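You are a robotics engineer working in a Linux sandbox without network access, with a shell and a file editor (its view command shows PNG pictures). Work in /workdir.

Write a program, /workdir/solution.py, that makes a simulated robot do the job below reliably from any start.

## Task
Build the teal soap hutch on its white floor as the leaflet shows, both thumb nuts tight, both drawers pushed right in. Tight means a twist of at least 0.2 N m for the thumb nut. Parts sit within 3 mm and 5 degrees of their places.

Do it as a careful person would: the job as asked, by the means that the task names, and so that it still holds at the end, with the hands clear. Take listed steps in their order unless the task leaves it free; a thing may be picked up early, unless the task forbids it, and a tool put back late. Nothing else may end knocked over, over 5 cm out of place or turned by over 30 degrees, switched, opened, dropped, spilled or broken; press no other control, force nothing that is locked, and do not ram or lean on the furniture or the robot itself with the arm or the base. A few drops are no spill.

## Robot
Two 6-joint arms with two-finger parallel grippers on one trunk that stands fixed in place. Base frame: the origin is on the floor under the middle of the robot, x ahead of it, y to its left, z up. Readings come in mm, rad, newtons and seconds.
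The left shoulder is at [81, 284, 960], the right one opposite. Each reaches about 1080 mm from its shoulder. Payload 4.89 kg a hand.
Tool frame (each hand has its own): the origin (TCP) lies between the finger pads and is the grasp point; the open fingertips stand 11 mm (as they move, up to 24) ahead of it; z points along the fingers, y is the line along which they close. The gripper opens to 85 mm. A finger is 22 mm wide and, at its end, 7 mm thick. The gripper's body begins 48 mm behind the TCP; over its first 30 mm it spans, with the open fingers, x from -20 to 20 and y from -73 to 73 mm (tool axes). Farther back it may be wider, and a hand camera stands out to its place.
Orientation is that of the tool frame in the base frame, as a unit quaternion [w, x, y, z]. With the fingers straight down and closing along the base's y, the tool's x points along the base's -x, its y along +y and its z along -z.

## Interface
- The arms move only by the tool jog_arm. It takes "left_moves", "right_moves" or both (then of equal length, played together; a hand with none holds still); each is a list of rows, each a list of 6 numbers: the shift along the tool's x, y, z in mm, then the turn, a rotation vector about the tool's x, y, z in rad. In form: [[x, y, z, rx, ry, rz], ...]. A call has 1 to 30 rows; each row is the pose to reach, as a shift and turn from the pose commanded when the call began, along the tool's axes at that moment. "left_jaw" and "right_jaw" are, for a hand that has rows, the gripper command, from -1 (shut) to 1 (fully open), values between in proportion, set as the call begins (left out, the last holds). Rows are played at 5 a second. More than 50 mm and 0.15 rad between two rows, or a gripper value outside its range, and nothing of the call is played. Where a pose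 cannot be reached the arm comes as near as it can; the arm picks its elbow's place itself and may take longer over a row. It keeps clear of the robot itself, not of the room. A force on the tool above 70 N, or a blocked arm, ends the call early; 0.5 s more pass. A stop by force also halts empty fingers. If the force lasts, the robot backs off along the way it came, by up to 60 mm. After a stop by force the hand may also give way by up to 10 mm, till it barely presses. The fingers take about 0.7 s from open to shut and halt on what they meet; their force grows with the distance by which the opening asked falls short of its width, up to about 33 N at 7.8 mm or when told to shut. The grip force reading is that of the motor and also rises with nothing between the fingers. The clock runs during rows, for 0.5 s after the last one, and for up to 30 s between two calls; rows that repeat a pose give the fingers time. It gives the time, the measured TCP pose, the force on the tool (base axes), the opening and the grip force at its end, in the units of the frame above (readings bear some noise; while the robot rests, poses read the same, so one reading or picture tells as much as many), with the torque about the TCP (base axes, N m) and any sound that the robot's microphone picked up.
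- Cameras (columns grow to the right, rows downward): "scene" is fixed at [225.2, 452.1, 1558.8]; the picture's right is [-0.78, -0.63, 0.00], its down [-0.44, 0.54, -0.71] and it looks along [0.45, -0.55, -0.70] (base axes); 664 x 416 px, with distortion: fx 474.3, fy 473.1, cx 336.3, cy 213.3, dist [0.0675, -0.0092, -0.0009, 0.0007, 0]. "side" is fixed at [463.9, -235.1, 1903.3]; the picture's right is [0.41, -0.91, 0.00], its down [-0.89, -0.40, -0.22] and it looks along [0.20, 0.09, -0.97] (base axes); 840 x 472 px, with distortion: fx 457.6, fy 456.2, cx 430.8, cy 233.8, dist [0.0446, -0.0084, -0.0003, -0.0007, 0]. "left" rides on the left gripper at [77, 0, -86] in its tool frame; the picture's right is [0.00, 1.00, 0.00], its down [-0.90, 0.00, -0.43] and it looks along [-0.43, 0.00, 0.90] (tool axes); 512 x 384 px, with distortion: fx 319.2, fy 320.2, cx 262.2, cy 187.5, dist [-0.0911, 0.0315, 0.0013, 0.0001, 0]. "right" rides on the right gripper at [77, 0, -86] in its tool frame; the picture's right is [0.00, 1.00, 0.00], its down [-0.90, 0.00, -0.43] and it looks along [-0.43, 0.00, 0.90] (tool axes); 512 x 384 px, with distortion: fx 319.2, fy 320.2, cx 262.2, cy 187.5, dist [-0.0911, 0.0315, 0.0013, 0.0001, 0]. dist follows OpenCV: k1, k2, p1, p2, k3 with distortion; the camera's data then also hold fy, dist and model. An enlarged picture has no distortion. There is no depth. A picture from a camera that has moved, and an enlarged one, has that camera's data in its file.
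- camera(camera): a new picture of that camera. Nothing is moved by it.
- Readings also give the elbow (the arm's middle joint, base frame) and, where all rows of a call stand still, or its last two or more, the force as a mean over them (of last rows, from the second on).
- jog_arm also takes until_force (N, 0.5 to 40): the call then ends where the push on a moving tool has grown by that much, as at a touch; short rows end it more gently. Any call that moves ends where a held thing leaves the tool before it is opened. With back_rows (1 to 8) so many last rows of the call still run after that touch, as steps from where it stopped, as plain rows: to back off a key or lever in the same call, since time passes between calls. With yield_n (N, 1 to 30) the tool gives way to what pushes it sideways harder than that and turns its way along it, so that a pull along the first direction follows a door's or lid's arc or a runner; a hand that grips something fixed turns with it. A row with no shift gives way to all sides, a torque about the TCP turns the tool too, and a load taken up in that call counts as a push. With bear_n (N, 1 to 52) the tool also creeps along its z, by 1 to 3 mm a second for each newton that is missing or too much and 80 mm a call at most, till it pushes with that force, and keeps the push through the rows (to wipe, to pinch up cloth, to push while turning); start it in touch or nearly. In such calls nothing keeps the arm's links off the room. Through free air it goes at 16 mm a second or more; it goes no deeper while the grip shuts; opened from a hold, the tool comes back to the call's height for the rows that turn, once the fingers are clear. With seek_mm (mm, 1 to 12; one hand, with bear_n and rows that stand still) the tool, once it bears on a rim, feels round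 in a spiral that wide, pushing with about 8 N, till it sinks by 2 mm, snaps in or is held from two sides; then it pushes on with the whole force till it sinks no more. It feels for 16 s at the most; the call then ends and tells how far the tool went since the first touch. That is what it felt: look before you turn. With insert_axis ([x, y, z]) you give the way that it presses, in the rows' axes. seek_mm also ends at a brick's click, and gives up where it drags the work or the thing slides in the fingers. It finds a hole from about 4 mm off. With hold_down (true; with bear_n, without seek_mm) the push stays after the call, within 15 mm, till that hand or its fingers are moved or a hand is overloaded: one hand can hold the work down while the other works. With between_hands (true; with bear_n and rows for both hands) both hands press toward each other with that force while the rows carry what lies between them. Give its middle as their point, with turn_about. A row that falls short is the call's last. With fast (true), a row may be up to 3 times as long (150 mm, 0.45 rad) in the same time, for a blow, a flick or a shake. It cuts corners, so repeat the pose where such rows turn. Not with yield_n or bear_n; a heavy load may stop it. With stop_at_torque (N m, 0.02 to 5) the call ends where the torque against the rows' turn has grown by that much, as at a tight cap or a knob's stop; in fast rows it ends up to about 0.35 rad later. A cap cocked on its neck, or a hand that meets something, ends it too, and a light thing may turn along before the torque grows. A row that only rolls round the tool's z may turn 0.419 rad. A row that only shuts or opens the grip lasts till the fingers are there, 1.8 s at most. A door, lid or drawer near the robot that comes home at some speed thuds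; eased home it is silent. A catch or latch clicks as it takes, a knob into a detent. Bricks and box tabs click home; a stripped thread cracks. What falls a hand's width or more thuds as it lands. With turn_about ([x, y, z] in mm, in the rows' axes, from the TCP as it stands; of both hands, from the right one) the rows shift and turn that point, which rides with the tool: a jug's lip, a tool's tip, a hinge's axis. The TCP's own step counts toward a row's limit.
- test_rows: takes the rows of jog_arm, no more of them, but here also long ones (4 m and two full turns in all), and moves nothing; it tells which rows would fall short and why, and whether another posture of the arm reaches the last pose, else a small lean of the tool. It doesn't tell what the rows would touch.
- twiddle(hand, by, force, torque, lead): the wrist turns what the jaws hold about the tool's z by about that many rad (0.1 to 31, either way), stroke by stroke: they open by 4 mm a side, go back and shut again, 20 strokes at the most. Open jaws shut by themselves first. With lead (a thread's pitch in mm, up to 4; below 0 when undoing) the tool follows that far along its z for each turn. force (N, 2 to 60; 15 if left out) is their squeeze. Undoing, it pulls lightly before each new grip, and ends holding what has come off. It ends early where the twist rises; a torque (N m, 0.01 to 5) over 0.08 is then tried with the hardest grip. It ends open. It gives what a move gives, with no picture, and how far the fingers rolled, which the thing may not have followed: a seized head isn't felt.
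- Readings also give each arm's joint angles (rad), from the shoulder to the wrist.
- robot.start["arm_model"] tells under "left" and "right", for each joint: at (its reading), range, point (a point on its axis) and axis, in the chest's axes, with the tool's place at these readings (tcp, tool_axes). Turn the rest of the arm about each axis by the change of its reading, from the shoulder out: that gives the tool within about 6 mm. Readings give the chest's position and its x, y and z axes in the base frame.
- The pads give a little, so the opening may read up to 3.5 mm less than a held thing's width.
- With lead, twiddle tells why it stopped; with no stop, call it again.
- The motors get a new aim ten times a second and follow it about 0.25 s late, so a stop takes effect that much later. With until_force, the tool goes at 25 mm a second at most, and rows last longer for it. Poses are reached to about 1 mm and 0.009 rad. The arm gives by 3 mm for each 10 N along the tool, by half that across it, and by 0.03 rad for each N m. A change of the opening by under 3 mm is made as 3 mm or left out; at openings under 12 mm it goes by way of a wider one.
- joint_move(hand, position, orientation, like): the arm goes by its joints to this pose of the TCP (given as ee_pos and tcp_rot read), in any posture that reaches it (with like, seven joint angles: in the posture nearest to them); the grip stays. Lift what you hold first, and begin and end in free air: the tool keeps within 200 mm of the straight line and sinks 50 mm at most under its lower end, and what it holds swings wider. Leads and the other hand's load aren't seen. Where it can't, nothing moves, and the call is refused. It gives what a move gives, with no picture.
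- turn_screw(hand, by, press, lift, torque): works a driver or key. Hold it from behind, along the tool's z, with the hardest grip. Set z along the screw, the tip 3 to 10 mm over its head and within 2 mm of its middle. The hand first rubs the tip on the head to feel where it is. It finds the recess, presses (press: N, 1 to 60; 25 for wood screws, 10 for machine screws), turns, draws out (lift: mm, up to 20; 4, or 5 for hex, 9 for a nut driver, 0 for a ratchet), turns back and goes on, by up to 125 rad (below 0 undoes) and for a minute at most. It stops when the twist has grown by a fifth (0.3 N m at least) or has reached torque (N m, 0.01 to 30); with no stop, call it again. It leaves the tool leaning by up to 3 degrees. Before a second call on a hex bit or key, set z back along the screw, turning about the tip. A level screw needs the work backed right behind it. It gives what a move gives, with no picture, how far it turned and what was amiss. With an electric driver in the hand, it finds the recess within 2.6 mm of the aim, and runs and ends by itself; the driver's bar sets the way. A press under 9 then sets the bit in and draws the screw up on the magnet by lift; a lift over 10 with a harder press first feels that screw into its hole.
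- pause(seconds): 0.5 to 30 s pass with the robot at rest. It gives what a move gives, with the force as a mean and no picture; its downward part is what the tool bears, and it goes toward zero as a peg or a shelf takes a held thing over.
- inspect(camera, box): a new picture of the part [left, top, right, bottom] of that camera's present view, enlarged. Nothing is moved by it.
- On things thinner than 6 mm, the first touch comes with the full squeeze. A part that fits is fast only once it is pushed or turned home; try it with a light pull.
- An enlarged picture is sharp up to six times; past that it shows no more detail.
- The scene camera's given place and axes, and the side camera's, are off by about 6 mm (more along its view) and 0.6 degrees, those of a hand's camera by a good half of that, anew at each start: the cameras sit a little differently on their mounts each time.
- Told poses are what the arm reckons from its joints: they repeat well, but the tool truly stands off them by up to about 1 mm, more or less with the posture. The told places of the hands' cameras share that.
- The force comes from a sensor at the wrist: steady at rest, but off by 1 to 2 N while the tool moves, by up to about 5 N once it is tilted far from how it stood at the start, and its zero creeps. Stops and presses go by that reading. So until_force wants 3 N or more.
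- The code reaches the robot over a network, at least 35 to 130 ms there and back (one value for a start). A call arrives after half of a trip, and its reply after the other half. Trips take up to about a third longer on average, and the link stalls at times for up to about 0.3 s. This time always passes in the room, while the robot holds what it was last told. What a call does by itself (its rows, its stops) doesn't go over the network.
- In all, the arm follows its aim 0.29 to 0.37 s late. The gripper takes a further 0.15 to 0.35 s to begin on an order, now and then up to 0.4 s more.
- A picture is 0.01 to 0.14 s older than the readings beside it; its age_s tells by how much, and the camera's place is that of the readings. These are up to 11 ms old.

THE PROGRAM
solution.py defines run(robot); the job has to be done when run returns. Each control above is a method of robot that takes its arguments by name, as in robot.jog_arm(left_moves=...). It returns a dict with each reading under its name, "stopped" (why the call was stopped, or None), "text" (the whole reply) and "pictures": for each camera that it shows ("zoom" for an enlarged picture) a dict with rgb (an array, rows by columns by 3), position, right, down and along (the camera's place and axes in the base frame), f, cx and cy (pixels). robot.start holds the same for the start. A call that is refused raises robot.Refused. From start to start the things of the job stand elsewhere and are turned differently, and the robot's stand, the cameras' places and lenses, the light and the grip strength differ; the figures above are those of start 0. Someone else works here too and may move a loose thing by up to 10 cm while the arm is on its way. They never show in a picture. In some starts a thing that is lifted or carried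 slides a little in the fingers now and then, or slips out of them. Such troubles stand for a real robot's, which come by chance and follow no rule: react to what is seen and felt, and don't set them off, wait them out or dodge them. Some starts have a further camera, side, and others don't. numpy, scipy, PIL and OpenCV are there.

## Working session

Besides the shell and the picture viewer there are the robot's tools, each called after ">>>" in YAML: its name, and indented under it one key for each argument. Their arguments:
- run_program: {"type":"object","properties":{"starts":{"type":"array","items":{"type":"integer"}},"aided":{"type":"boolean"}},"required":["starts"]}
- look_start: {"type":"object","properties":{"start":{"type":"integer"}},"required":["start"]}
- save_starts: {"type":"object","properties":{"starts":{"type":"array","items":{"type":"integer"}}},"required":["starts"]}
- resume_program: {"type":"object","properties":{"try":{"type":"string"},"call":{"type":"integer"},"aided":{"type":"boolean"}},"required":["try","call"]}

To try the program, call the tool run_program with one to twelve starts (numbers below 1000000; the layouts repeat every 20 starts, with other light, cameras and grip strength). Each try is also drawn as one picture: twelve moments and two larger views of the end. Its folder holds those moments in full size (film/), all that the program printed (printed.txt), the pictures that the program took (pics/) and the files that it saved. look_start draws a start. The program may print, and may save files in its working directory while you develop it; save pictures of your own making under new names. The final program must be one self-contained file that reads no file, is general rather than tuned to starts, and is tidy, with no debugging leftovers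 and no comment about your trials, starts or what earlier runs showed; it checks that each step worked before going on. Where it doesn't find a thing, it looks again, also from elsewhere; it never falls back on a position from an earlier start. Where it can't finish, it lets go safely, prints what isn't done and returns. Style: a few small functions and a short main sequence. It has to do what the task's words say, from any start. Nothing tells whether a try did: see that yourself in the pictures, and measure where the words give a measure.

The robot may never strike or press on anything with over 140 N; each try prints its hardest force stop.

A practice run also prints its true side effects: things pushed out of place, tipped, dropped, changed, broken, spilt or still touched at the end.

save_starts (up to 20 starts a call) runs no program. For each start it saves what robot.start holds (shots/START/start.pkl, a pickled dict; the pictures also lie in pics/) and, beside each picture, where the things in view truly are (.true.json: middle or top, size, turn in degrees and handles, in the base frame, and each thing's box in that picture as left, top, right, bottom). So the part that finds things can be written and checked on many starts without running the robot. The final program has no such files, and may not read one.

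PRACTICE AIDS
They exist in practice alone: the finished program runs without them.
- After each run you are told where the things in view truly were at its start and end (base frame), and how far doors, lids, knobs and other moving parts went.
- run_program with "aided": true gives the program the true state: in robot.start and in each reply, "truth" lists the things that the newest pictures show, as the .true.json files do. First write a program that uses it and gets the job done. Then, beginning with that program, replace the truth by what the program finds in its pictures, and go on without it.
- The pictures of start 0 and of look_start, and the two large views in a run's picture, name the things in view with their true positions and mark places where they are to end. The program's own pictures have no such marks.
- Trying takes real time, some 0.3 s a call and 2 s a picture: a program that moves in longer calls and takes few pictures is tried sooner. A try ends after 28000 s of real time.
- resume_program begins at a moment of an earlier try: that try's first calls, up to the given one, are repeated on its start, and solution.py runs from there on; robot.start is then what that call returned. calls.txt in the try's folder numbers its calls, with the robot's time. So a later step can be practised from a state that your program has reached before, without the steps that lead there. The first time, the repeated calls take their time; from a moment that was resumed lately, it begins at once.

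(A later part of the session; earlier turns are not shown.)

```bash
cd /workdir; for s in 240 241; do echo ==== $s; grep -v '^ *$' runs/032_start$s/printed.txt | awk '/PLAN.*hoist/{f=1} f' | grep -v 'fit#\|like ' | cut -c1-210 | head -60; done
```

```text
==== 240
 PLAN left cost 13 w5.7 play 14 skew 0 tilt 70 [765.2 -210.6 991.3] hoist
  #54 t191 r n25 [-283.8 -523.1 -86.6 -16.3 10.4 -57.8] {'right_jaw': 1.0} -> [429.9 -469.8 1160.4] F[0.6 0.6 0.1] T[-0.04 0.09 0.01] o85.0 g0  
  #55 t197 l n26 [-358.0 -476.9 349.2 4.3 16.5 -100.2] {'left_jaw': -0.54} -> [843.9 -7.0 878.4] F[-0.1 0.7 -0.1] T[-0.10 0.01 -0.03] o19.7 g0  
  #57 t198 l n1 [-0.5 -0.5 21.9 0.0 0.0 -0.1]  -> [845.9 -11.2 857.3] F[0.5 0.5 0.6] T[-0.06 0.10 -0.05] o19.9 g0  
  #58 t201 l n10 [0.0 0.0 48.0 -0.0 -0.0 -0.0] {'until_force': 8} -> [848.5 -23.0 810.7] F[0.2 0.6 0.1] T[-0.08 0.04 -0.04] o19.7 g0  
  #59 t203 l n3 [-0.0 0.0 0.0 -0.0 -0.0 -0.0] {'left_jaw': -1.0} -> [848.5 -22.9 810.6] F[0.0 0.8 0.2] T[-0.11 0.02 -0.02] o6.0 g24  
  #60 t205 l n5 [10.8 -0.9 -43.7 -0.0 -0.0 -0.0]  -> [848.8 -22.2 855.3] F[0.4 0.3 -1.0] T[-0.06 0.09 -0.07] o6.0 g24  
  #61 t208 l n12 [16.8 -1.3 -65.5 0.0 0.0 0.2] {'until_force': 15} -> [848.4 -23.0 923.2] F[0.6 0.4 -1.5] T[-0.07 0.09 -0.08] o6.0 g24  
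  #62 t214 l n23 [14.2 75.6 -111.5 -0.0 0.0 0.0] {'until_force': 15} -> [768.8 -23.3 1032.9] F[0.3 0.6 -2.2] T[-0.03 0.02 -0.04] o6.0 g24  
  #63 t218 r n12 [-106.0 294.8 -37.5 -5.6 -23.3 -14.0] {'right_jaw': 1.0} -> [528.0 -174.6 1215.8] F[1.1 0.1 0.5] T[0.02 0.15 0.05] o85.0 g0  
  #66 t222 r n13 [-92.8 -287.2 -27.0 -33.2 -0.1 -50.0] {'right_jaw': 1.0} -> [662.3 -436.1 1289.3] F[0.1 1.7 -0.1] T[-0.19 0.00 0.01] o85.0 g0  
  meas#67 right cheek held err [-6.2 10.0 0.4] rel  tilt 12 yaw -98.0 vs goal [1.9 177.3 162.6 84.4 -0.3 -0.3]
  #68 t245 l n27 [24.3 90.7 37.6 49.1 -59.4 94.6]  -> [686.5 -70.6 1000.0] F[0.1 3.7 -1.2] T[-0.22 0.19 -0.47] o6.0 g24  
  #69 t248 r n10 [-59.0 -63.2 279.0 -16.6 -0.0 -25.0] {'right_jaw': 1.0} -> [775.8 -255.9 1088.9] F[-0.2 0.8 0.2] T[-0.14 -0.04 0.05] o85.0 g0  
  meas#71 right cheek held err [-20.5 1.9 -5.0] rel  tilt 12 yaw 168.0 vs goal [1.1 -11.5 71.0 0.1 0.1 0.2]
  #74 t255 r n22 [-331.3 174.7 0.6 38.8 16.8 98.2] {'right_jaw': 1.0} -> [535.8 -34.3 1271.4] F[0.6 -0.3 0.1] T[0.08 0.09 0.02] o85.0 g0  
  meas#75 right cheek held err [-19.8 1.5 -5.2] rel  tilt 12 yaw 168.0 vs goal [1.5 -11.7 70.8 0.2 0.1 0.3]
Trying again: the right cheek does not sit right in the fingers.
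  #76 t266 l n26 [72.7 -0.2 26.6 -0.0 -0.0 0.0] {'until_force': 4} -> [685.3 -71.5 937.4] F[-0.6 3.0 0.7] T[-0.22 0.12 -0.52] o6.0 g24 stopped in row 24 (lef): the force on the tool changed by as much as  
  #77 t268 l n3 [-0.0 0.0 0.0 0.0 -0.0 -0.0] {'left_jaw': -0.53} -> [685.7 -70.0 937.2] F[-0.1 3.5 0.6] T[-0.17 0.09 -0.46] o19.9 g0  
  #78 t270 l n9 [0.0 0.0 -40.0 0.0 -0.0 -0.0] {'until_force': 5} -> [647.9 -70.4 951.5] F[0.0 3.6 0.5] T[-0.17 0.09 -0.49] o19.9 g0  heard: thud, thud
  #79 t275 l n20 [-183.4 402.5 -102.5 0.2 58.2 -0.1] {'left_jaw': 1.0} -> [615.2 331.9 1159.2] F[-0.1 0.9 0.3] T[-0.12 -0.01 -0.03] o85.0 g0  
  #80 t278 r n9 [-57.4 -225.7 123.0 0.0 -2.4 0.0] {'right_jaw': 1.0} -> [613.3 -259.9 1160.0] F[0.5 0.5 0.2] T[-0.05 0.10 0.01] o85.0 g0  
  #83 t281 r n10 [0.1 -300.0 -0.4 0.1 -0.0 -0.0] {'right_jaw': 1.0} -> [612.9 -560.1 1159.7] F[0.7 0.1 -0.1] T[0.01 0.11 0.03] o85.0 g0  
  #84 t284 l n11 [0.4 -300.6 -0.5 0.0 -0.1 -0.0] {'left_jaw': 1.0} -> [613.6 30.4 1160.3] F[0.4 1.2 0.5] T[-0.15 0.09 -0.05] o85.0 g0  
 cands 0.03@[632 -32 742]-88/3 0.01@[631 -65 749]-89/3 0.01@[847 -271 756]0/9 -0.00@[1086 -410 872]-167/100
  #87 t318 l n13 [-104.5 399.9 22.3 -0.0 16.0 0.0] {'left_jaw': 1.0} -> [720.8 430.7 1159.4] F[0.4 0.2 0.0] T[-0.03 0.05 0.00] o85.0 g0  
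  #88 t322 r n16 [-104.9 430.0 22.3 -0.0 16.1 0.0] {'right_jaw': 1.0} -> [720.1 -129.3 1159.2] F[-0.2 -0.3 0.0] T[0.03 -0.02 0.02] o85.0 g0  
  #91 t325 r n10 [0.4 -300.2 0.1 -0.1 -0.0 0.1] {'right_jaw': 1.0} -> [719.9 -429.4 1159.5] F[0.3 0.4 -0.3] T[-0.07 0.07 0.01] o85.0 g0  
  #92 t327 l n9 [0.1 -260.2 0.1 -0.1 -0.0 -0.0] {'left_jaw': 1.0} -> [720.6 170.6 1159.6] F[0.3 0.2 0.0] T[-0.03 0.05 0.00] o85.0 g0  
  #95 t332 l n16 [289.7 299.7 20.1 -0.0 -14.0 -0.0] {'left_jaw': 1.0} -> [430.3 470.0 1159.9] F[0.2 1.0 0.5] T[-0.14 0.05 -0.05] o85.0 g0  
  #96 t336 r n14 [1.2 399.6 166.6 0.0 1.5 -0.1] {'right_jaw': 1.0} -> [707.4 -30.0 993.6] F[0.3 -0.6 -0.3] T[0.09 0.04 0.02] o85.0 g0  
  #98 t340 r n14 [38.2 -121.7 -39.0 -10.6 -23.0 -74.8] {'right_jaw': 1.0} -> [673.4 -152.1 1035.9] F[0.1 1.1 0.2] T[-0.13 0.02 0.01] o85.0 g0  
  #100 t344 r n14 [-96.1 171.7 -26.1 27.5 0.0 69.7] {'right_jaw': 1.0} -> [527.9 -30.4 1095.7] F[1.1 -0.3 0.1] T[0.09 0.16 0.06] o85.0 g0  
  #102 t347 r n11 [-87.2 107.9 98.3 22.0 0.0 55.8] {'right_jaw': 1.0} -> [644.3 77.6 1036.0] F[0.4 -1.1 0.9] T[0.21 0.08 0.03] o85.0 g0  
 cands 0.10@[631 -71 744]-89/3 -0.03@[631 -32 748]-89/5 -0.05@[694 -29 749]-88/7 -0.11@[630 -74 744]91/5
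  #104 t382 r n17 [-315.5 -312.2 -8.8 -21.3 1.3 -56.1] {'right_jaw': 1.0} -> [520.5 -329.6 1160.5] F[0.7 -0.1 0.4] T[0.06 0.12 0.03] o85.0 g0  
  #105 t384 l n10 [-88.4 -240.1 15.4 0.0 -10.0 0.0] {'left_jaw': 1.0} -> [520.0 230.2 1159.8] F[0.2 1.8 0.6] T[-0.24 0.08 -0.11] o85.0 g0  
  #108 t388 r n10 [0.4 -300.1 0.2 -0.0 0.0 0.0] {'right_jaw': 1.0} -> [519.8 -629.7 1159.9] F[0.4 0.4 0.3] T[-0.01 0.06 0.01] o85.0 g0  
  #109 t390 l n11 [0.1 -300.1 -0.4 0.1 0.0 0.0] {'left_jaw': 1.0} -> [519.4 -70.0 1160.5] F[0.1 1.7 0.5] T[-0.22 0.06 -0.11] o85.0 g0  
 cands 0.24@[934 -1173 894]-177/148 0.14@[630 -49 753]91/4 0.02@[631 -68 747]-89/3 -0.05@[631 -37 747]-89/3
  truth [([379.0, 318.0, 9.0], 84.0, 94)] mine [710.5 -35.5 845.5]
Traceback (most recent call last):
  File "solution.py", line 1737, in handle
    put_in(cell, plan, part)
    ~~~~~~^^^^^^^^^^^^^^^^^^
  File "solution.py", line 1553, in put_in
    way = line_up(cell, plan)
  File "solution.py", line 1529, in line_up
    raise Trouble(f"the {arm.load.name} does not sit right in the fingers")
<run_path>.Trouble: the right cheek does not sit right in the fingers
During handling of the above exception, another exception occurred:
Traceback (most recent call last):
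  File "solution.py", line 1931, in run
    if callable(what): r = what(cell, parts, part)
                           ~~~~^^^^^^^^^^^^^^^^^^^
  File "solution.py", line 1963, in hoist_test
    topple(cell, parts, part); handle(cell, part, way_home); r = f"{offset(part, part.home.pose):.1f}"
                               ~~~~~~^^^^^^^^^^^^^^^^^^^^^^
  File "solution.py", line 1743, in handle
==== 241
 PLAN right cost 12 w5.7 play 14 skew 0 tilt 70 [751.5 -59.1 1010.2] hoist
  #54 t182 r n25 [-180.8 -44.5 227.6 -63.6 6.1 -125.8] {'right_jaw': -0.54} -> [842.2 -273.0 862.7] F[0.5 0.6 -0.8] T[-0.05 0.04 0.02] o20.0 g0  
  #56 t183 r n1 [-0.4 0.5 22.1 0.0 0.0 0.1]  -> [843.7 -264.9 842.8] F[0.4 0.0 0.5] T[-0.04 0.03 0.03] o20.0 g0  
  #57 t186 r n10 [0.0 -0.0 48.0 -0.0 0.0 -0.0] {'until_force': 8} -> [846.0 -248.9 797.6] F[0.1 -0.1 0.6] T[-0.05 -0.01 0.01] o20.0 g0  
  #58 t187 r n3 [0.0 -0.0 0.0 -0.0 0.0 -0.0] {'right_jaw': -1.0} -> [846.0 -249.0 797.6] F[0.7 -0.3 0.4] T[-0.04 0.05 -0.02] o6.0 g41  
  #59 t189 r n5 [-15.4 0.1 -42.3 -0.0 0.0 -0.0]  -> [845.9 -248.6 842.1] F[0.9 1.0 -0.8] T[-0.22 0.12 0.01] o6.0 g40  
  #60 t193 r n14 [-26.4 -0.7 -73.7 -0.0 -0.1 -0.0] {'until_force': 15} -> [846.6 -249.3 920.0] F[0.2 0.9 -2.1] T[-0.11 0.01 -0.02] o6.0 g41  
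  #61 t199 r n24 [-24.1 89.2 -108.1 0.0 -0.0 0.0] {'until_force': 15} -> [756.8 -249.7 1030.2] F[0.9 -0.2 -2.8] T[0.00 0.08 0.03] o6.0 g40  
  #62 t205 l n24 [-96.1 -562.7 -54.9 5.6 -23.4 14.1] {'left_jaw': 1.0} -> [515.2 -92.8 1231.1] F[0.4 0.0 1.2] T[0.02 0.16 0.03] o85.0 g0  
  #65 t208 l n12 [-141.1 154.0 42.1 27.8 10.9 53.3] {'left_jaw': 1.0} -> [691.0 19.5 1274.1] F[-0.1 0.1 -0.1] T[-0.04 0.00 -0.01] o85.0 g0  
  meas#66 right cheek held err [0.1 10.4 13.2] rel  tilt 17 yaw -81.0 vs goal [1.1 -162.4 129.4 -74.2 0.1 0.1]
  #67 t234 r n29 [-114.8 85.4 74.6 45.4 64.8 -97.5]  -> [693.8 -104.0 1000.1] F[2.7 0.4 -0.2] T[-0.06 0.48 -0.08] o6.0 g41  
  #68 t236 l n8 [102.9 99.5 158.7 13.9 -11.7 26.6] {'left_jaw': 1.0} -> [777.9 81.7 1089.0] F[-0.7 0.5 -0.8] T[-0.12 -0.05 0.03] o85.0 g0  
  meas#70 right cheek held err [-26.2 -0.1 -4.0] rel  tilt 13 yaw 13.0 vs goal [0.4 14.0 72.0 -0.1 -0.1 -0.1]
  #73 t242 l n15 [-214.2 -158.8 -77.8 -22.1 21.7 -56.2] {'left_jaw': 1.0} -> [589.2 -8.3 1271.9] F[0.1 -0.5 1.1] T[0.08 0.04 0.01] o85.0 g0  
  meas#74 right cheek held err [-17.7 -0.8 -5.7] rel  tilt 13 yaw 13.0 vs goal [0.2 -15.9 73.6 -13.1 -0.4 -0.1]
  #75 t249 r n9 [-11.7 -1.1 34.1 -0.2 -13.0 -0.4]  -> [721.9 -103.5 977.3] F[1.8 -1.0 -1.0] T[0.02 0.31 0.07] o6.0 g41  
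  #78 t252 l n9 [160.0 5.2 97.5 -0.0 -23.9 0.0] {'left_jaw': 1.0} -> [492.4 95.3 1149.7] F[-0.2 -0.4 0.8] T[0.09 0.04 0.06] o85.0 g0  
  meas#79 right cheek held err [-16.7 -1.4 0.2] rel  tilt 0 yaw 13.0 vs goal [-1.2 -3.0 46.2 -0.4 0.1 0.4]
  #80 t255 r n2 [-1.8 -1.1 -0.4 -0.3 -0.1 0.2] {'until_force': 7} -> [720.1 -102.1 975.6] F[2.8 -1.1 -1.4] T[0.04 0.33 0.09] o6.0 g41  
  #81 t257 r n10 [-10.0 -0.1 6.6 -0.0 -0.0 -0.0] {'until_force': 7} -> [721.0 -102.0 963.7] F[2.8 -1.1 -1.1] T[0.05 0.39 0.10] o6.0 g40  
  #82 t260 r n11 [-27.6 -0.2 18.0 -0.0 -0.0 -0.0] {'until_force': 7} -> [720.7 -101.9 948.1] F[3.0 -1.1 -1.3] T[0.04 0.35 0.09] o5.6 g40 stopped in row 8 (righ): the force on the tool changed by as much as  
  #83 t261 r n2 [13.1 0.1 -9.1 0.0 -0.3 -0.0]  -> [719.8 -101.4 964.7] F[2.5 -0.6 -1.5] T[-0.01 0.31 0.02] o5.6 g41  
  #84 t262 r n2 [10.0 0.1 -6.6 -0.0 0.0 0.0]  -> [720.3 -101.5 976.6] F[2.2 -0.5 -2.2] T[0.01 0.20 0.00] o5.6 g41  
  #85 t263 r n1 [1.8 1.1 0.4 0.3 0.1 -0.2]  -> [721.9 -103.2 977.6] F[3.3 -0.6 -1.5] T[0.02 0.38 0.03] o5.6 g41  
  #86 t264 r n4 [15.3 0.2 -27.9 -0.0 0.0 -0.0]  -> [706.0 -103.0 1006.1] F[2.8 -0.7 -1.8] T[0.01 0.30 0.03] o5.6 g41  
  meas#88 right cheek held err [-16.2 -2.6 1.8] rel  tilt 1 yaw 13.0 vs goal [-3.7 13.5 76.8 0.3 0.3 0.8]
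  #89 t267 r n5 [-18.9 -3.0 27.6 -0.6 -0.1 0.5]  -> [719.0 -100.1 974.7] F[2.2 -1.0 -0.6] T[0.02 0.39 0.08] o5.6 g41  
  #92 t269 l n2 [0.5 -0.5 -0.4 -0.0 0.0 0.0] {'left_jaw': 1.0} -> [491.3 95.8 1149.4] F[-0.2 -0.5 0.4] T[0.09 0.00 0.05] o85.0 g0  
  meas#93 right cheek held err [-16.0 -2.3 1.3] rel  tilt 0 yaw 12.0 vs goal [-0.5 0.7 45.3 0.5 0.4 0.5]
  meas#95 right cheek held err [-17.3 -1.7 2.0] rel  tilt 0 yaw 12.0 vs goal [-0.1 1.7 46.0 0.3 0.5 0.3]
Trying again: the right cheek does not sit right in the fingers.
  #96 t277 r n17 [-41.8 -0.2 27.3 0.0 0.0 0.0] {'until_force': 4} -> [719.1 -100.2 948.8] F[3.3 -0.2 -0.2] T[0.01 0.40 0.04] o5.6 g41 stopped in row 12 (rigd): the force on the tool changed by as much as 
  #97 t279 r n3 [0.0 0.0 -0.0 0.0 0.0 0.0] {'right_jaw': -0.54} -> [719.0 -100.1 948.8] F[2.8 0.1 1.0] T[0.00 0.39 0.07] o20.0 g0  
  #98 t281 r n9 [0.0 0.0 -40.0 0.0 0.0 0.0] {'until_force': 5} -> [685.8 -100.0 971.4] F[3.2 -0.8 0.4] T[-0.01 0.31 0.04] o20.0 g0  
  #99 t284 l n9 [60.6 251.7 -53.2 -17.5 20.4 -41.7] {'left_jaw': 1.0} -> [611.9 330.8 1160.3] F[-0.5 -0.5 0.0] T[0.05 -0.08 0.01] o85.0 g0  
  #100 t290 r n30 [112.1 154.0 -148.0 -59.5 -6.5 156.8] {'right_jaw': 1.0} -> [621.7 -251.7 1147.2] F[1.3 -0.8 0.4] T[0.09 0.23 0.00] o85.0 g0  
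  #101 t292 r n4 [8.1 -7.0 -14.5 -1.1 2.8 12.5] {'right_jaw': 1.0} -> [612.3 -260.2 1159.1] F[0.6 -1.3 -0.3] T[0.17 0.07 0.01] o85.0 g0  
  #104 t295 r n10 [-0.8 -299.9 0.0 -0.0 0.0 -0.1] {'right_jaw': 1.0} -> [610.9 -560.6 1158.4] F[1.2 -0.8 -0.4] T[0.07 0.18 -0.01] o85.0 g0  
  #105 t298 l n11 [-0.7 -300.2 0.2 -0.0 0.1 -0.1] {'left_jaw': 1.0} -> [613.7 30.5 1159.8] F[-0.2 0.4 0.9] T[-0.06 0.03 0.00] o85.0 g0  
 cands 0.21@[664 -65 798]10/90 0.15@[671 -65 773]7/85 0.09@[842 -57 774]-3/85 0.06@[646 -213 828]96/112
  #108 t332 l n13 [-105.2 399.6 22.6 0.1 15.9 0.1] {'left_jaw': 1.0} -> [719.7 430.6 1159.6] F[-0.7 -0.3 0.0] T[0.02 -0.11 -0.02] o85.0 g0  
  #109 t335 r n16 [-105.0 430.2 22.5 0.1 16.1 -0.0] {'right_jaw': 1.0} -> [719.4 -130.1 1160.1] F[0.4 -0.4 -0.1] T[0.06 0.05 -0.01] o85.0 g0  
  #112 t338 r n10 [-0.5 -300.0 -0.2 0.0 -0.0 -0.1] {'right_jaw': 1.0} -> [719.1 -430.3 1159.8] F[0.3 -0.3 -0.3] T[0.04 0.05 -0.02] o85.0 g0  
  #113 t341 l n9 [-0.2 -260.2 0.0 -0.0 -0.0 -0.0] {'left_jaw': 1.0} -> [720.6 169.8 1159.6] F[-0.6 -0.2 -0.1] T[0.03 -0.07 -0.02] o85.0 g0  
  #116 t345 l n16 [289.7 299.9 20.1 -0.0 -14.0 -0.0] {'left_jaw': 1.0} -> [429.4 468.9 1159.7] F[0.0 0.5 -0.1] T[-0.07 -0.01 0.00] o85.0 g0  
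  #117 t348 r n11 [-21.1 292.3 165.4 -2.4 1.4 29.8] {'right_jaw': 1.0} -> [729.4 -137.4 993.9] F[0.3 -1.2 -0.3] T[0.16 0.02 -0.01] o85.0 g0  
  #119 t353 r n18 [-25.2 -119.1 -45.9 -14.8 -19.0 -104.7] {'right_jaw': 1.0} -> [696.0 -256.0 1036.9] F[0.5 0.7 -0.2] T[-0.10 0.07 0.01] o85.0 g0  
  #121 t357 r n17 [-37.6 259.0 52.4 41.7 -20.5 63.0] {'right_jaw': 1.0} -> [459.8 -136.5 1001.6] F[3.2 -1.0 0.3] T[0.04 0.34 0.07] o85.0 g0  
  #123 t361 r n14 [-161.6 157.2 157.7 47.9 10.2 57.9] {'right_jaw': 1.0} -> [685.1 20.5 1006.7] F[1.9 -1.5 0.1] T[0.16 0.24 -0.14] o85.0 g0  
 cands 0.17@[678 -62 771]3/85 0.15@[681 -65 834]16/96 0.10@[885 -820 740]-78/2 0.09@[876 -790 741]-77/0
  #125 t395 r n16 [-331.0 -250.9 35.5 -33.8 11.5 -67.0] {'right_jaw': 1.0} -> [519.6 -329.1 1159.8] F[1.2 -0.9 -0.1] T[0.09 0.16 0.03] o85.0 g0  
  #126 t398 l n10 [-88.4 -239.8 15.5 0.0 -10.0 0.1] {'left_jaw': 1.0} -> [519.2 229.7 1160.4] F[-0.3 0.5 1.1] T[-0.07 0.02 -0.01] o85.0 g0  
  #129 t401 r n10 [-0.0 -300.3 0.5 -0.1 0.1 0.0] {'right_jaw': 1.0} -> [518.9 -629.5 1160.4] F[1.3 -0.7 -0.1] T[0.08 0.18 0.01] o85.0 g0  
  #130 t404 l n11 [0.2 -299.9 0.1 0.0 -0.0 0.1] {'left_jaw': 1.0} -> [519.4 -70.3 1159.9] F[0.0 0.2 1.1] T[-0.04 0.07 0.03] o85.0 g0  
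 cands 0.20@[737 -136 742]-84/2 0.12@[643 -747 744]178/3 0.09@[674 -60 767]-5/84 0.01@[886 -832 741]-76/3
  truth [([670.0, -147.0, 768.0], -171.0, 111)] mine [724.3 -139.8 854.5]
Traceback (most recent call last):
  File "solution.py", line 1737, in handle
    put_in(cell, plan, part)
```

View /workdir/runs/032_start240/film.png

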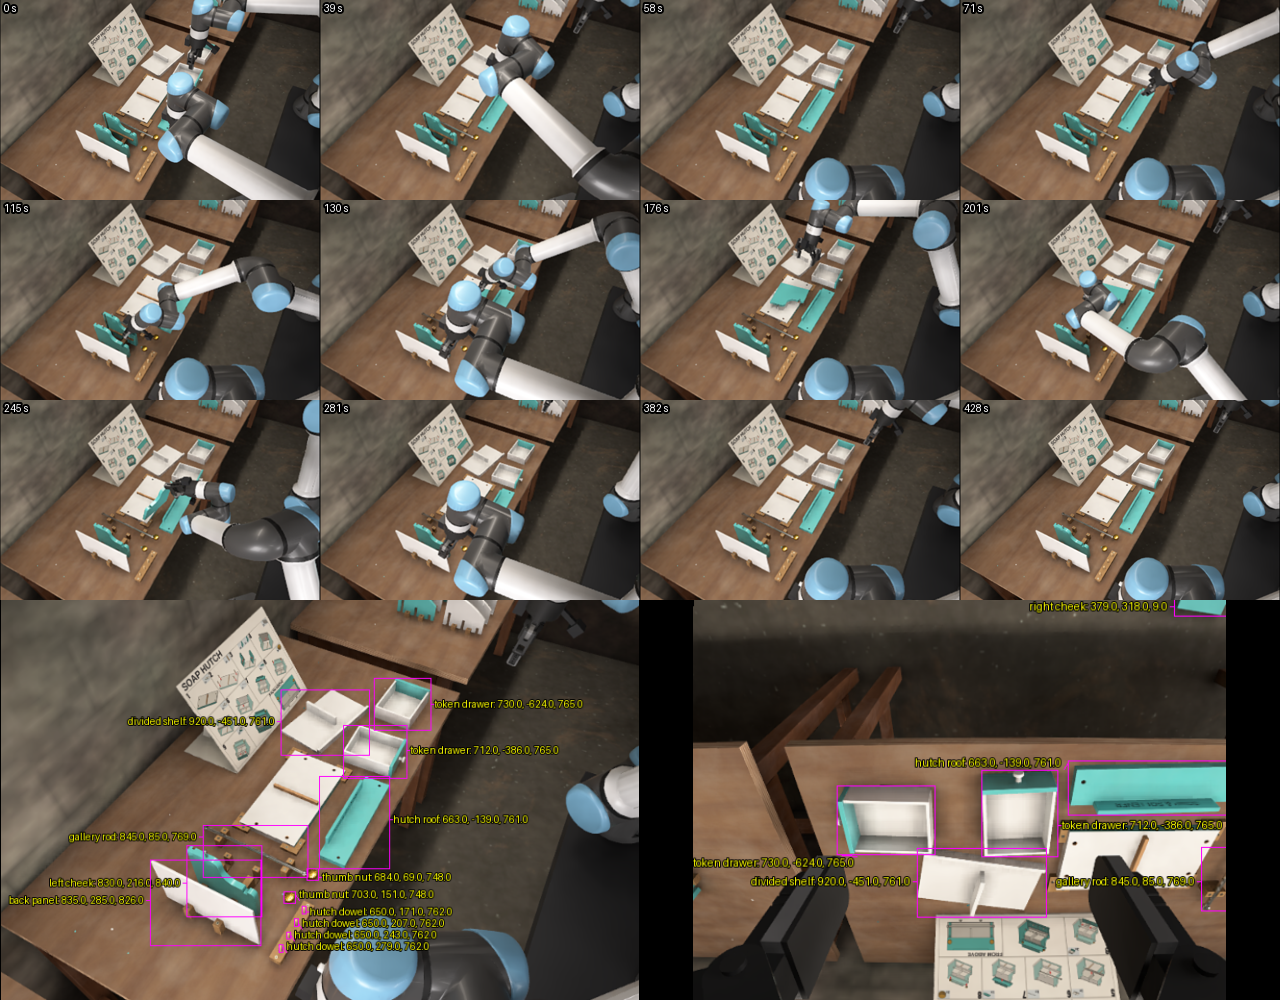

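```bash
cd /workdir; for s in 240 241 242 245; do echo ==== $s; grep -v '^ *$' runs/032_start$s/printed.txt | awk '/PLAN.*hoist/{f=1} f' | grep 'like \|meas#\|Trying\|PLAN\|truth' | cut -c1-170 | head -44 | awk '/like/{printf "%s ", $2; next} {print}'; done; ls runs/032_start240/fit*; python - <<'E'
import cv2,numpy as np
ims=[cv2.imread(f'/workdir/runs/032_start{s}/fit{n:04d}.jpg') for s,n in ((240,67),(240,71),(241,66),(241,79))]
W=max(i.shape[1] for i in ims); ims=[np.pad(i,((0,0),(0,W-i.shape[1]),(0,0))) for i in ims]
im=np.vstack(ims); print(im.shape); cv2.imwrite('/workdir/tmp/m1.png',cv2.resize(im,None,fx=1400/W,fy=1400/W,interpolation=cv2.INTER_AREA))
E
```

```text
==== 240
 PLAN left cost 13 w5.7 play 14 skew 0 tilt 70 [765.2 -210.6 991.3] hoist
0.66 0.14 0.12 0.23 0.25 0.21 0.17 0.15 0.10 0.12 0.13 0.12 0.15 0.09 0.10 0.10 0.07 0.09 0.11   meas#67 right cheek held err [-6.2 10.0 0.4] rel  tilt 12 yaw -98.0 vs goal [1.9 177.3 162.6 84.4 -0.3 -0.3]
0.22 0.22 0.20   meas#71 right cheek held err [-20.5 1.9 -5.0] rel  tilt 12 yaw 168.0 vs goal [1.1 -11.5 71.0 0.1 0.1 0.2]
0.24 0.22 0.23 0.13 0.23 0.27 0.14 0.27 0.21   meas#75 right cheek held err [-19.8 1.5 -5.2] rel  tilt 12 yaw 168.0 vs goal [1.5 -11.7 70.8 0.2 0.1 0.3]
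Trying again: the right cheek does not sit right in the fingers.
  truth [([379.0, 318.0, 9.0], 84.0, 94)] mine [710.5 -35.5 845.5]
==== 241
 PLAN right cost 12 w5.7 play 14 skew 0 tilt 70 [751.5 -59.1 1010.2] hoist
0.65 0.14 0.15 0.13 0.11 0.09 0.15 0.16 0.13 0.18 0.18 0.14 0.13 0.16 0.17 0.22 0.25 0.22 0.18   meas#66 right cheek held err [0.1 10.4 13.2] rel  tilt 17 yaw -81.0 vs goal [1.1 -162.4 129.4 -74.2 0.1 0.1]
0.18 0.21 0.19   meas#70 right cheek held err [-26.2 -0.1 -4.0] rel  tilt 13 yaw 13.0 vs goal [0.4 14.0 72.0 -0.1 -0.1 -0.1]
0.20 0.21 0.18 0.06 0.15 0.16 0.40 0.20 0.15   meas#74 right cheek held err [-17.7 -0.8 -5.7] rel  tilt 13 yaw 13.0 vs goal [0.2 -15.9 73.6 -13.1 -0.4 -0.1]
0.29 0.30 0.27   meas#79 right cheek held err [-16.7 -1.4 0.2] rel  tilt 0 yaw 13.0 vs goal [-1.2 -3.0 46.2 -0.4 0.1 0.4]
0.29 0.28 0.21   meas#88 right cheek held err [-16.2 -2.6 1.8] rel  tilt 1 yaw 13.0 vs goal [-3.7 13.5 76.8 0.3 0.3 0.8]
0.27 ==== 242
 PLAN right cost 12 w5.7 play 14 skew 0 tilt 70 [754.2 -5.3 986.6] hoist
0.72 0.15 0.13 0.11 0.12 0.15 0.14 0.22 0.17 0.14 0.16 0.13 0.14 0.16 0.15 0.17 0.18 0.17 0.18   meas#66 right cheek held err [2.8 54.6 141.0] rel  tilt 8 yaw -82.0 vs goal [-1.4 134.2 60.1 46.5 0.2 0.2]
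0.25 0.25 0.23   meas#70 right cheek held err [-19.9 -0.5 -2.0] rel  tilt 9 yaw 13.0 vs goal [-0.2 14.6 73.0 -0.2 0.1 0.1]
0.23 0.24 0.20 0.12 0.18 0.17 0.23 0.19 0.12   meas#74 right cheek held err [-18.4 -0.6 -2.0] rel  tilt 9 yaw 13.0 vs goal [-0.4 14.2 73.1 -0.2 0.1 0.3]
Trying again: the right cheek does not sit right in the fingers.
  truth [([683.0, -60.0, 792.0], -6.0, 73)] mine [726.1 -61.2 859.6]
==== 245
 PLAN right cost 26 w5.7 play 14 skew 0 tilt 70 [727.5 -230.6 1027.7] hoist
0.74 0.12 0.13 0.13 0.12 0.11 0.11 0.13 0.14 0.11 0.11 0.13 0.13 0.12 0.14 0.15 0.18 0.17 0.14   meas#66 right cheek held err [-3.0 12.9 16.3] rel  tilt 22 yaw -67.0 vs goal [-0.7 -164.8 130.0 -71.6 0.3 0.1]
0.14 0.14 0.13   meas#70 right cheek held err [7.3 35.5 -9.2] rel  tilt 19 yaw -94.0 vs goal [-15.2 -2.9 70.8 0.0 -0.1 0.0]
0.14 0.16 0.15 0.08 0.08 0.12 0.25 0.26 0.19   meas#74 right cheek held err [0.0 1.7 -0.1] rel  tilt 19 yaw -94.0 vs goal [-13.9 -68.9 86.7 -19.4 0.2 0.3]
Trying again: the right cheek does not sit right in the fingers.
  truth [([685.0, -408.0, 770.0], 96.0, 105)] mine [683.7 -407.5 769.6]
 PLAN right cost 62 w5.7 play 14 skew 0 tilt 70 [640.9 -487.7 1047.0] hoist
0.67 Trying again: the fingers missed the right cheek.
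  truth [([685.0, -408.0, 770.0], 96.0, 105)] mine [683.4 -407.6 769.7]
 PLAN right cost 62 w5.7 play 14 skew 0 tilt 70 [640.3 -487.6 1047.1] hoist
0.68 Trying again: the fingers missed the right cheek.
runs/032_start240/fit0008.jpg
runs/032_start240/fit0028.jpg
runs/032_start240/fit0053.jpg
runs/032_start240/fit0056.jpg
runs/032_start240/fit0067.jpg
runs/032_start240/fit0071.jpg
runs/032_start240/fit0075.jpg
(1536, 1536, 3)
```

View /workdir/tmp/m1.png

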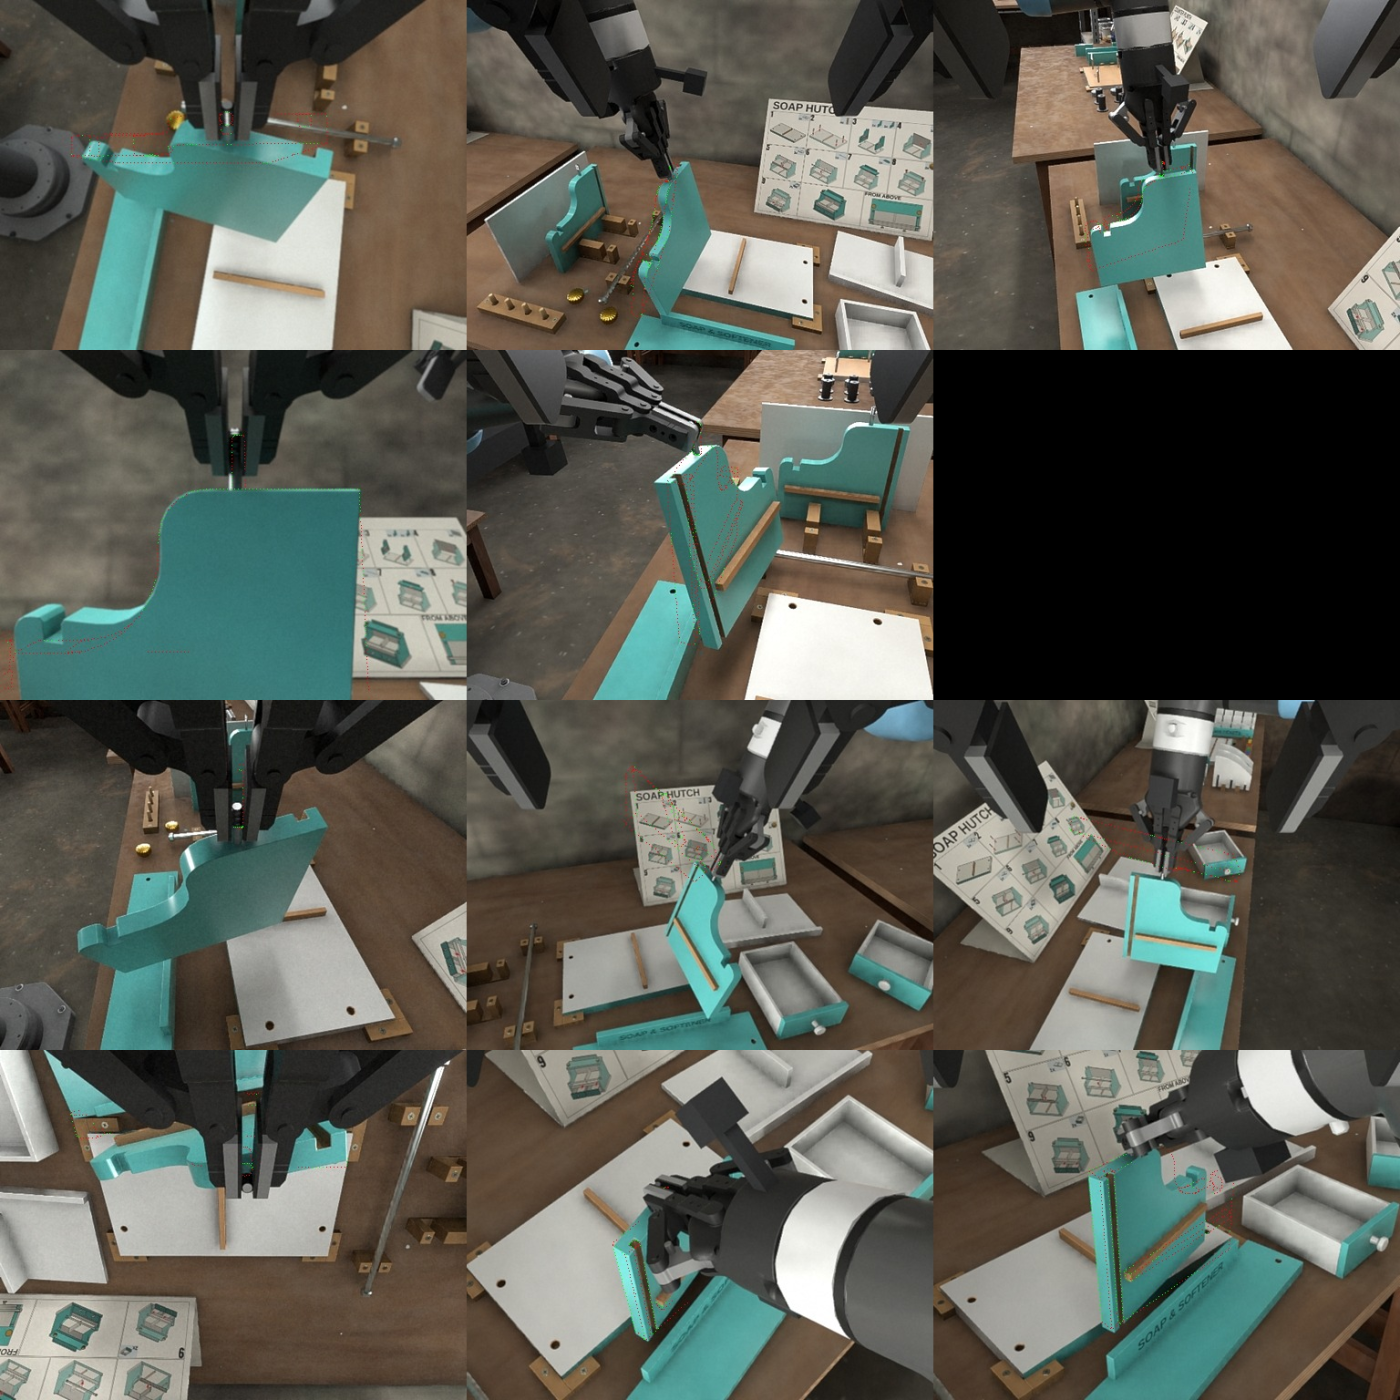

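```bash
cd /workdir; sed -n '/^def fit/,$p' src/b_see.py; cat src/b2_search.py | head -5; sed -n '/^def close_look/,$p' src/e_find.py
```

```text
def fit(pictures, scene, spreads, anchors=(), wobble=(1e-3, 1e-6), mount=(1e-3, 1e-6)):
    """Moves things, each by about its spread at most, till their edges lie on those in the pictures.

    Anchors are things that stay. Each picture may be off by wobble (mm, rad), and all of them
    together by mount. Gives the share of its edges that each thing was found to have, and the
    correction of the mount.
    """
    things, movers = [*spreads, *anchors], [*spreads, *pictures]
    spread = np.concatenate([*spreads.values(), *[np.repeat(wobble, 3)] * len(pictures), np.repeat(mount, 3)])
    moved = np.zeros(len(spread))
    for reach, widths in ((30, (3, 2, 1.5)), (8, (2.5, 1.5, 1, 1)), (4, (1.2, 1, 0.8, 0.8))):
        samples = edge_samples(pictures, scene, things, movers, reach)
        if not samples:
            return dict.fromkeys(things, 0.0), SAME
        rows, strength, trust, owner, source = samples
        expected = np.zeros(len(rows))
        for k in reversed(range(len(movers) if reach > 10 else 0)):
            block, mine = np.s_[6 * k:6 * k + 6], (owner == k) & (k < len(spreads))
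            mine |= (source == k) & ((owner >= len(spreads)) | (mount[0] > 1))
            room = spread[block] + spread[-6:] * (k >= len(spreads))
            expected += rows[:, block] @ best_step(strength[mine], rows[mine, block], room, expected[mine])
        for width in widths:
            offset, weight = nearest_peaks(strength, expected, width)
            weighted = rows.T * (weight * trust)
            step = np.linalg.solve(weighted @ rows + np.diag(spread ** -2.0), weighted @ offset - moved / spread ** 2)
            expected = rows @ step
        moved += step
        for k, mover in enumerate(movers):
            mover.pose = mover.pose @ twist(step[6 * k:6 * k + 6] + step[-6:] * (mover in pictures))
    found = {thing: share(rows[owner == k, 6 * k:6 * k + 3], weight[owner == k] > 0.2) for k, thing in enumerate(things[:len(spreads)])}
    return found, twist(moved[-6:])


def share(pulls, found):
    """The share of edge points that were found; it is less if those that fix one direction are missing."""
    ways, slack = unit(pulls), 6 * np.eye(3)
    worst = eigh(ways[found].T @ ways[found] + slack, ways.T @ ways + slack, eigvals_only=True)[0]
    plain = found.sum() / (len(found) + 5)
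    return np.sqrt(plain * min(plain, worst))


def hue(lab):
    """Which of a few plain colours each pixel is nearest to, however brightly it is lit."""
    plain = np.array([LAB[colour] for colour in ("bench", "white", "teal", "brass")], float)
    return cdist(*(c[:, 1:] / (c[:, :1] + 16) for c in (lab, plain))).argmin(1)


def colour_share(pictures, thing, scene):
    """The share of a thing's pixels that have the colour they ought to."""
    others, right = [t for t in scene if t is not thing], []
    for picture in pictures:
        near, _, colour = render(picture, others + [thing])
        mine = near > render(picture, others)[0]
        right += list(hue(picture.lab[mine]) == hue(colour[mine]))
    return sum(right) / (len(right) + 5)


def fresh_share(pictures, thing):
    """The share of a thing's points at which the pictures have changed."""
    fresh = []
    for picture in pictures:
        pixels = np.round(picture.project(thing.points())[0]).astype(int)
        u, v = pixels[((pixels >= 0) & (pixels < picture.size)).all(1)].T
        fresh += list(picture.fresh[v, u])
    return sum(fresh) / (len(fresh) + 1)


def likeness(pictures, thing, scene, spread, anchors=(), wobble=(1e-3, 1e-6)):
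    """Fits a copy of the thing to the pictures; gives how well it fits, from 0 to 1, and its pose."""
    ghost, views = thing.at(thing.pose), [copy.copy(picture) for picture in pictures]
    edges = fit(views, scene, {ghost: spread}, anchors, wobble)[0][ghost]
    return edges * (0.4 + 0.6 * colour_share(views, ghost, scene)), ghost.pose

# ---------------------------------------------------------------- searching the bench

CELL = 4.0
AREA_LOW, AREA_CELLS = np.array([440.0, -1020.0]), np.array([200, 430])
def close_look(cell, part):
    """Fits a suspect from close by; a small part is tried in each way that it can lie."""
    pictures, middle = look_round(cell, part, True), part.corners.mean(0)
    poses = [shift(*placed(part.pose, middle) - placed(fall, middle)) @ fall for fall in part.falls if part.small]
    return best_first(refit(cell, pictures, part, pose, (0.7, 0.001)) for pose in [part.pose, *poses])[0]


def search(cell, part, origin):
    """Finds a part that has been moved or has fallen since it lay at origin."""
    cell.shots, last, found = {arm: [] for arm in cell.arms}, part.pose, [(0, part.pose)]
    for number in range(len(OVERVIEWS)):
        overview(cell, number)
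        if number == 1:
            cell.shots[None] = look_round(cell, part.at(shift(*last[:2, 3], BENCH)))
        for score, part.pose in suspects(cell, part, [origin, last, part.home.pose])[:2]:
            if score > STILL_THERE and found[0][0] < SURE:
                found = best_first([*found, close_look(cell, part)])
        score, part.pose = found[0]
        if score > SURE - 0.07 * number:
            return
    raise Failure(f"the {part.name} was not found again")
```

```bash
cd /workdir; cat tmp/d2.py | head -50; sed -n '1,/^def fit/p' src/b_see.py | grep -n 'def \|class \|^[A-Z_]* *=' ; grep -n 'STILL_THERE *=\|SURE *=\|STILL_THERE,' src/*.py | head -3; sed -n '/^class Picture/,/^def /p' src/b_see.py; sed -n '/^class Thing/,$p' src/a_geom.py
```

```text
from feas import *
def cell_at(run,layout,n):
    c,parts=nominal(layout); d=pickle.load(open(f'/workdir/runs/{run}/snap{n:04d}.pkl','rb'))
    pool=list(c.things)
    for name,P,h in d['things']:
        t=min([t for t in pool if t.name==name],key=lambda t:min(np.linalg.norm(t.pose[:2,3]-P[:2,3]),np.linalg.norm(t.home.pose[:2,3]-P[:2,3]) if h and hasattr(t,'home') else 1e9)); pool.remove(t); t.pose=P
    return c,parts
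def why(c,part,grips):
    for g in grips:
        for arm in c.arms:
            best=None
            for al in part.alike:
                pose=part.pose@al@g.pose; near=[pose,pose@shift(z=-30),pose@shift(z=-70)]; sp=min(arm.spare(p) for p in near)
                if sp<4: continue
                G=np.min([arm.gaps(p,wider(g),c.obstacles()) for p in near],0); k=G.argmin()
                o=(G[k],(['bench']+[t.name for t in c.obstacles()])[k],round(sp))
                best=o if best is None else max(best,o)
            print(g.width,g.point,round(np.degrees(np.arccos(-g.pose[2,2]))),arm.name,best)
if __name__=='__main__':
    c,parts=cell_at('026_start87',7,51); p=parts[0]
    ax=unit(np.array([-0.98,0.18,0])); p.pose=shift(712.3,-29.2,743.8)@turn(Z,169.6)@turn(Y,90)@shift(z=-17.5)
    why(c,p,[g for g in p.grips if g.cost>=RARE])
    print(c.span)
    for spot in itertools.islice(spots(c,p,p.rests[0]),12):
        with imagined({p:spot.pose}): on=choose(c,p,p.home,40)
        pl=choose(c,p,spot,RARE+14); print(spot.pose[:3,3],spot.pose[:3,2],on and on.cost,pl and pl.cost)
4:LAB = {"bench": (42, 10, 16), "white": (72, 1, 4), "teal": (55, -30, -3), "wood": (50, 14, 30),
6:BEVEL = 0.6  # the radius to which the parts' edges are rounded
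9:class Picture:
12:    def __init__(self, data, mount):
23:    def project(self, points):
28:    def compare(self, earlier):
39:def render(picture, things):
69:def outline(picture, thing, rendering):
93:    def beside(image, offset):
104:def contrast(picture, pixels, across, step, reach):
115:def leverage(picture, points, across, pose):
123:def best_step(strength, rows, spread, expected):
139:def nearest_peaks(strength, expected, width):
150:def edge_samples(pictures, scene, things, movers, reach):
168:def fit(pictures, scene, spreads, anchors=(), wobble=(1e-3, 1e-6), mount=(1e-3, 1e-6)):
src/e_find.py:8:STILL_THERE = 0.28  # that which will do where it is expected
src/e_find.py:9:SURE = 0.6  # and that at which a search ends at once
class Picture:
    """An undistorted picture; its pose has the columns right, down, along and position."""

    def __init__(self, data, mount):
        self.f, self.centre = data["f"], np.array([data["cx"], data["cy"]])
        self.pose = shift(*data["position"])
        axes = np.array([data["right"], data["down"], data["along"]]).T
        self.pose[:3, :3] = Rotation.from_matrix(axes).as_matrix()
        self.pose = self.pose @ mount
        rgb = cv2.GaussianBlur(data["rgb"].astype(np.float32) / 255, (0, 0), 0.7)
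        self.lab = cv2.cvtColor(rgb, cv2.COLOR_RGB2Lab)
        self.size = np.array(self.lab.shape[1::-1])
        self.hands, self.fresh = [], np.ones(self.lab.shape[:2], bool)

    def project(self, points):
        """Pixels and depths of points of the base frame."""
        local = placed(inv(self.pose), points)
        return local[..., :2] / np.maximum(local[..., 2:], 1) * self.f + self.centre, local[..., 2]

    def compare(self, earlier):
        """Marks as fresh only the pixels near those that differ from an earlier picture from the same place."""
        pixels = np.dstack(np.indices(self.fresh.shape)[::-1])
        points = placed(self.pose, 600 * np.insert((pixels - self.centre) / self.f, 2, 1, axis=2))
        old = cv2.remap(earlier.lab, np.float32(earlier.project(points)[0]), None, cv2.INTER_LINEAR, borderMode=cv2.BORDER_REPLICATE)
        new, old = (np.dstack([60 * np.log(lab[..., 0] + 16), 100 * lab[..., 1:] / (lab[..., :1] + 16)]) for lab in (self.lab, old))
        new, square = new - np.median(new - old, axis=(0, 1)), np.ones((3, 3))
        change = np.linalg.norm(new - new.clip(cv2.erode(old, square), cv2.dilate(old, square)), axis=2)
        self.fresh = cv2.dilate(np.uint8(cv2.blur(change, (3, 3)) > 5), square) > 0


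def render(picture, things):
class Thing:
    """A rigid thing made of prisms, with its pose as last measured."""

    def __init__(self, name, solids, pose=None):
        self.name, self.solids, self.pose = name, solids, pose
        self.faces = [face for faces, _ in solids for face in faces]
        self.edges = np.array([edge for _, edges in solids for edge in edges])
        ends = [np.array(edges)[:, :2].reshape(-1, 3) for _, edges in solids]
        self.boxes = np.array([(corners.min(0), corners.max(0)) for corners in ends])
        self.dots = np.vstack([np.linspace(a, b, int(np.linalg.norm(b - a) / 12) + 2) for a, b, _, _ in self.edges])
        self.dots = self.dots[np.unique(np.round(self.dots / 3), axis=0, return_index=True)[1]]
        self.corners = np.array(list(itertools.product(*zip(self.dots.min(0), self.dots.max(0)))))

    def points(self):
        return placed(self.pose, self.dots)

    def distance(self, points):
        """How far each point lies outside the boxes round the solids."""
        local = placed(inv(self.pose), points)[:, None]
        out = np.maximum(self.boxes[:, 0] - local, local - self.boxes[:, 1])
        return (np.linalg.norm(np.maximum(out, 0), axis=2) + np.minimum(out.max(2), 0)).min(1)

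    def at(self, pose):
        """The same thing, thought of as lying elsewhere."""
        other = copy.copy(self)
        other.pose = pose
        return other
```

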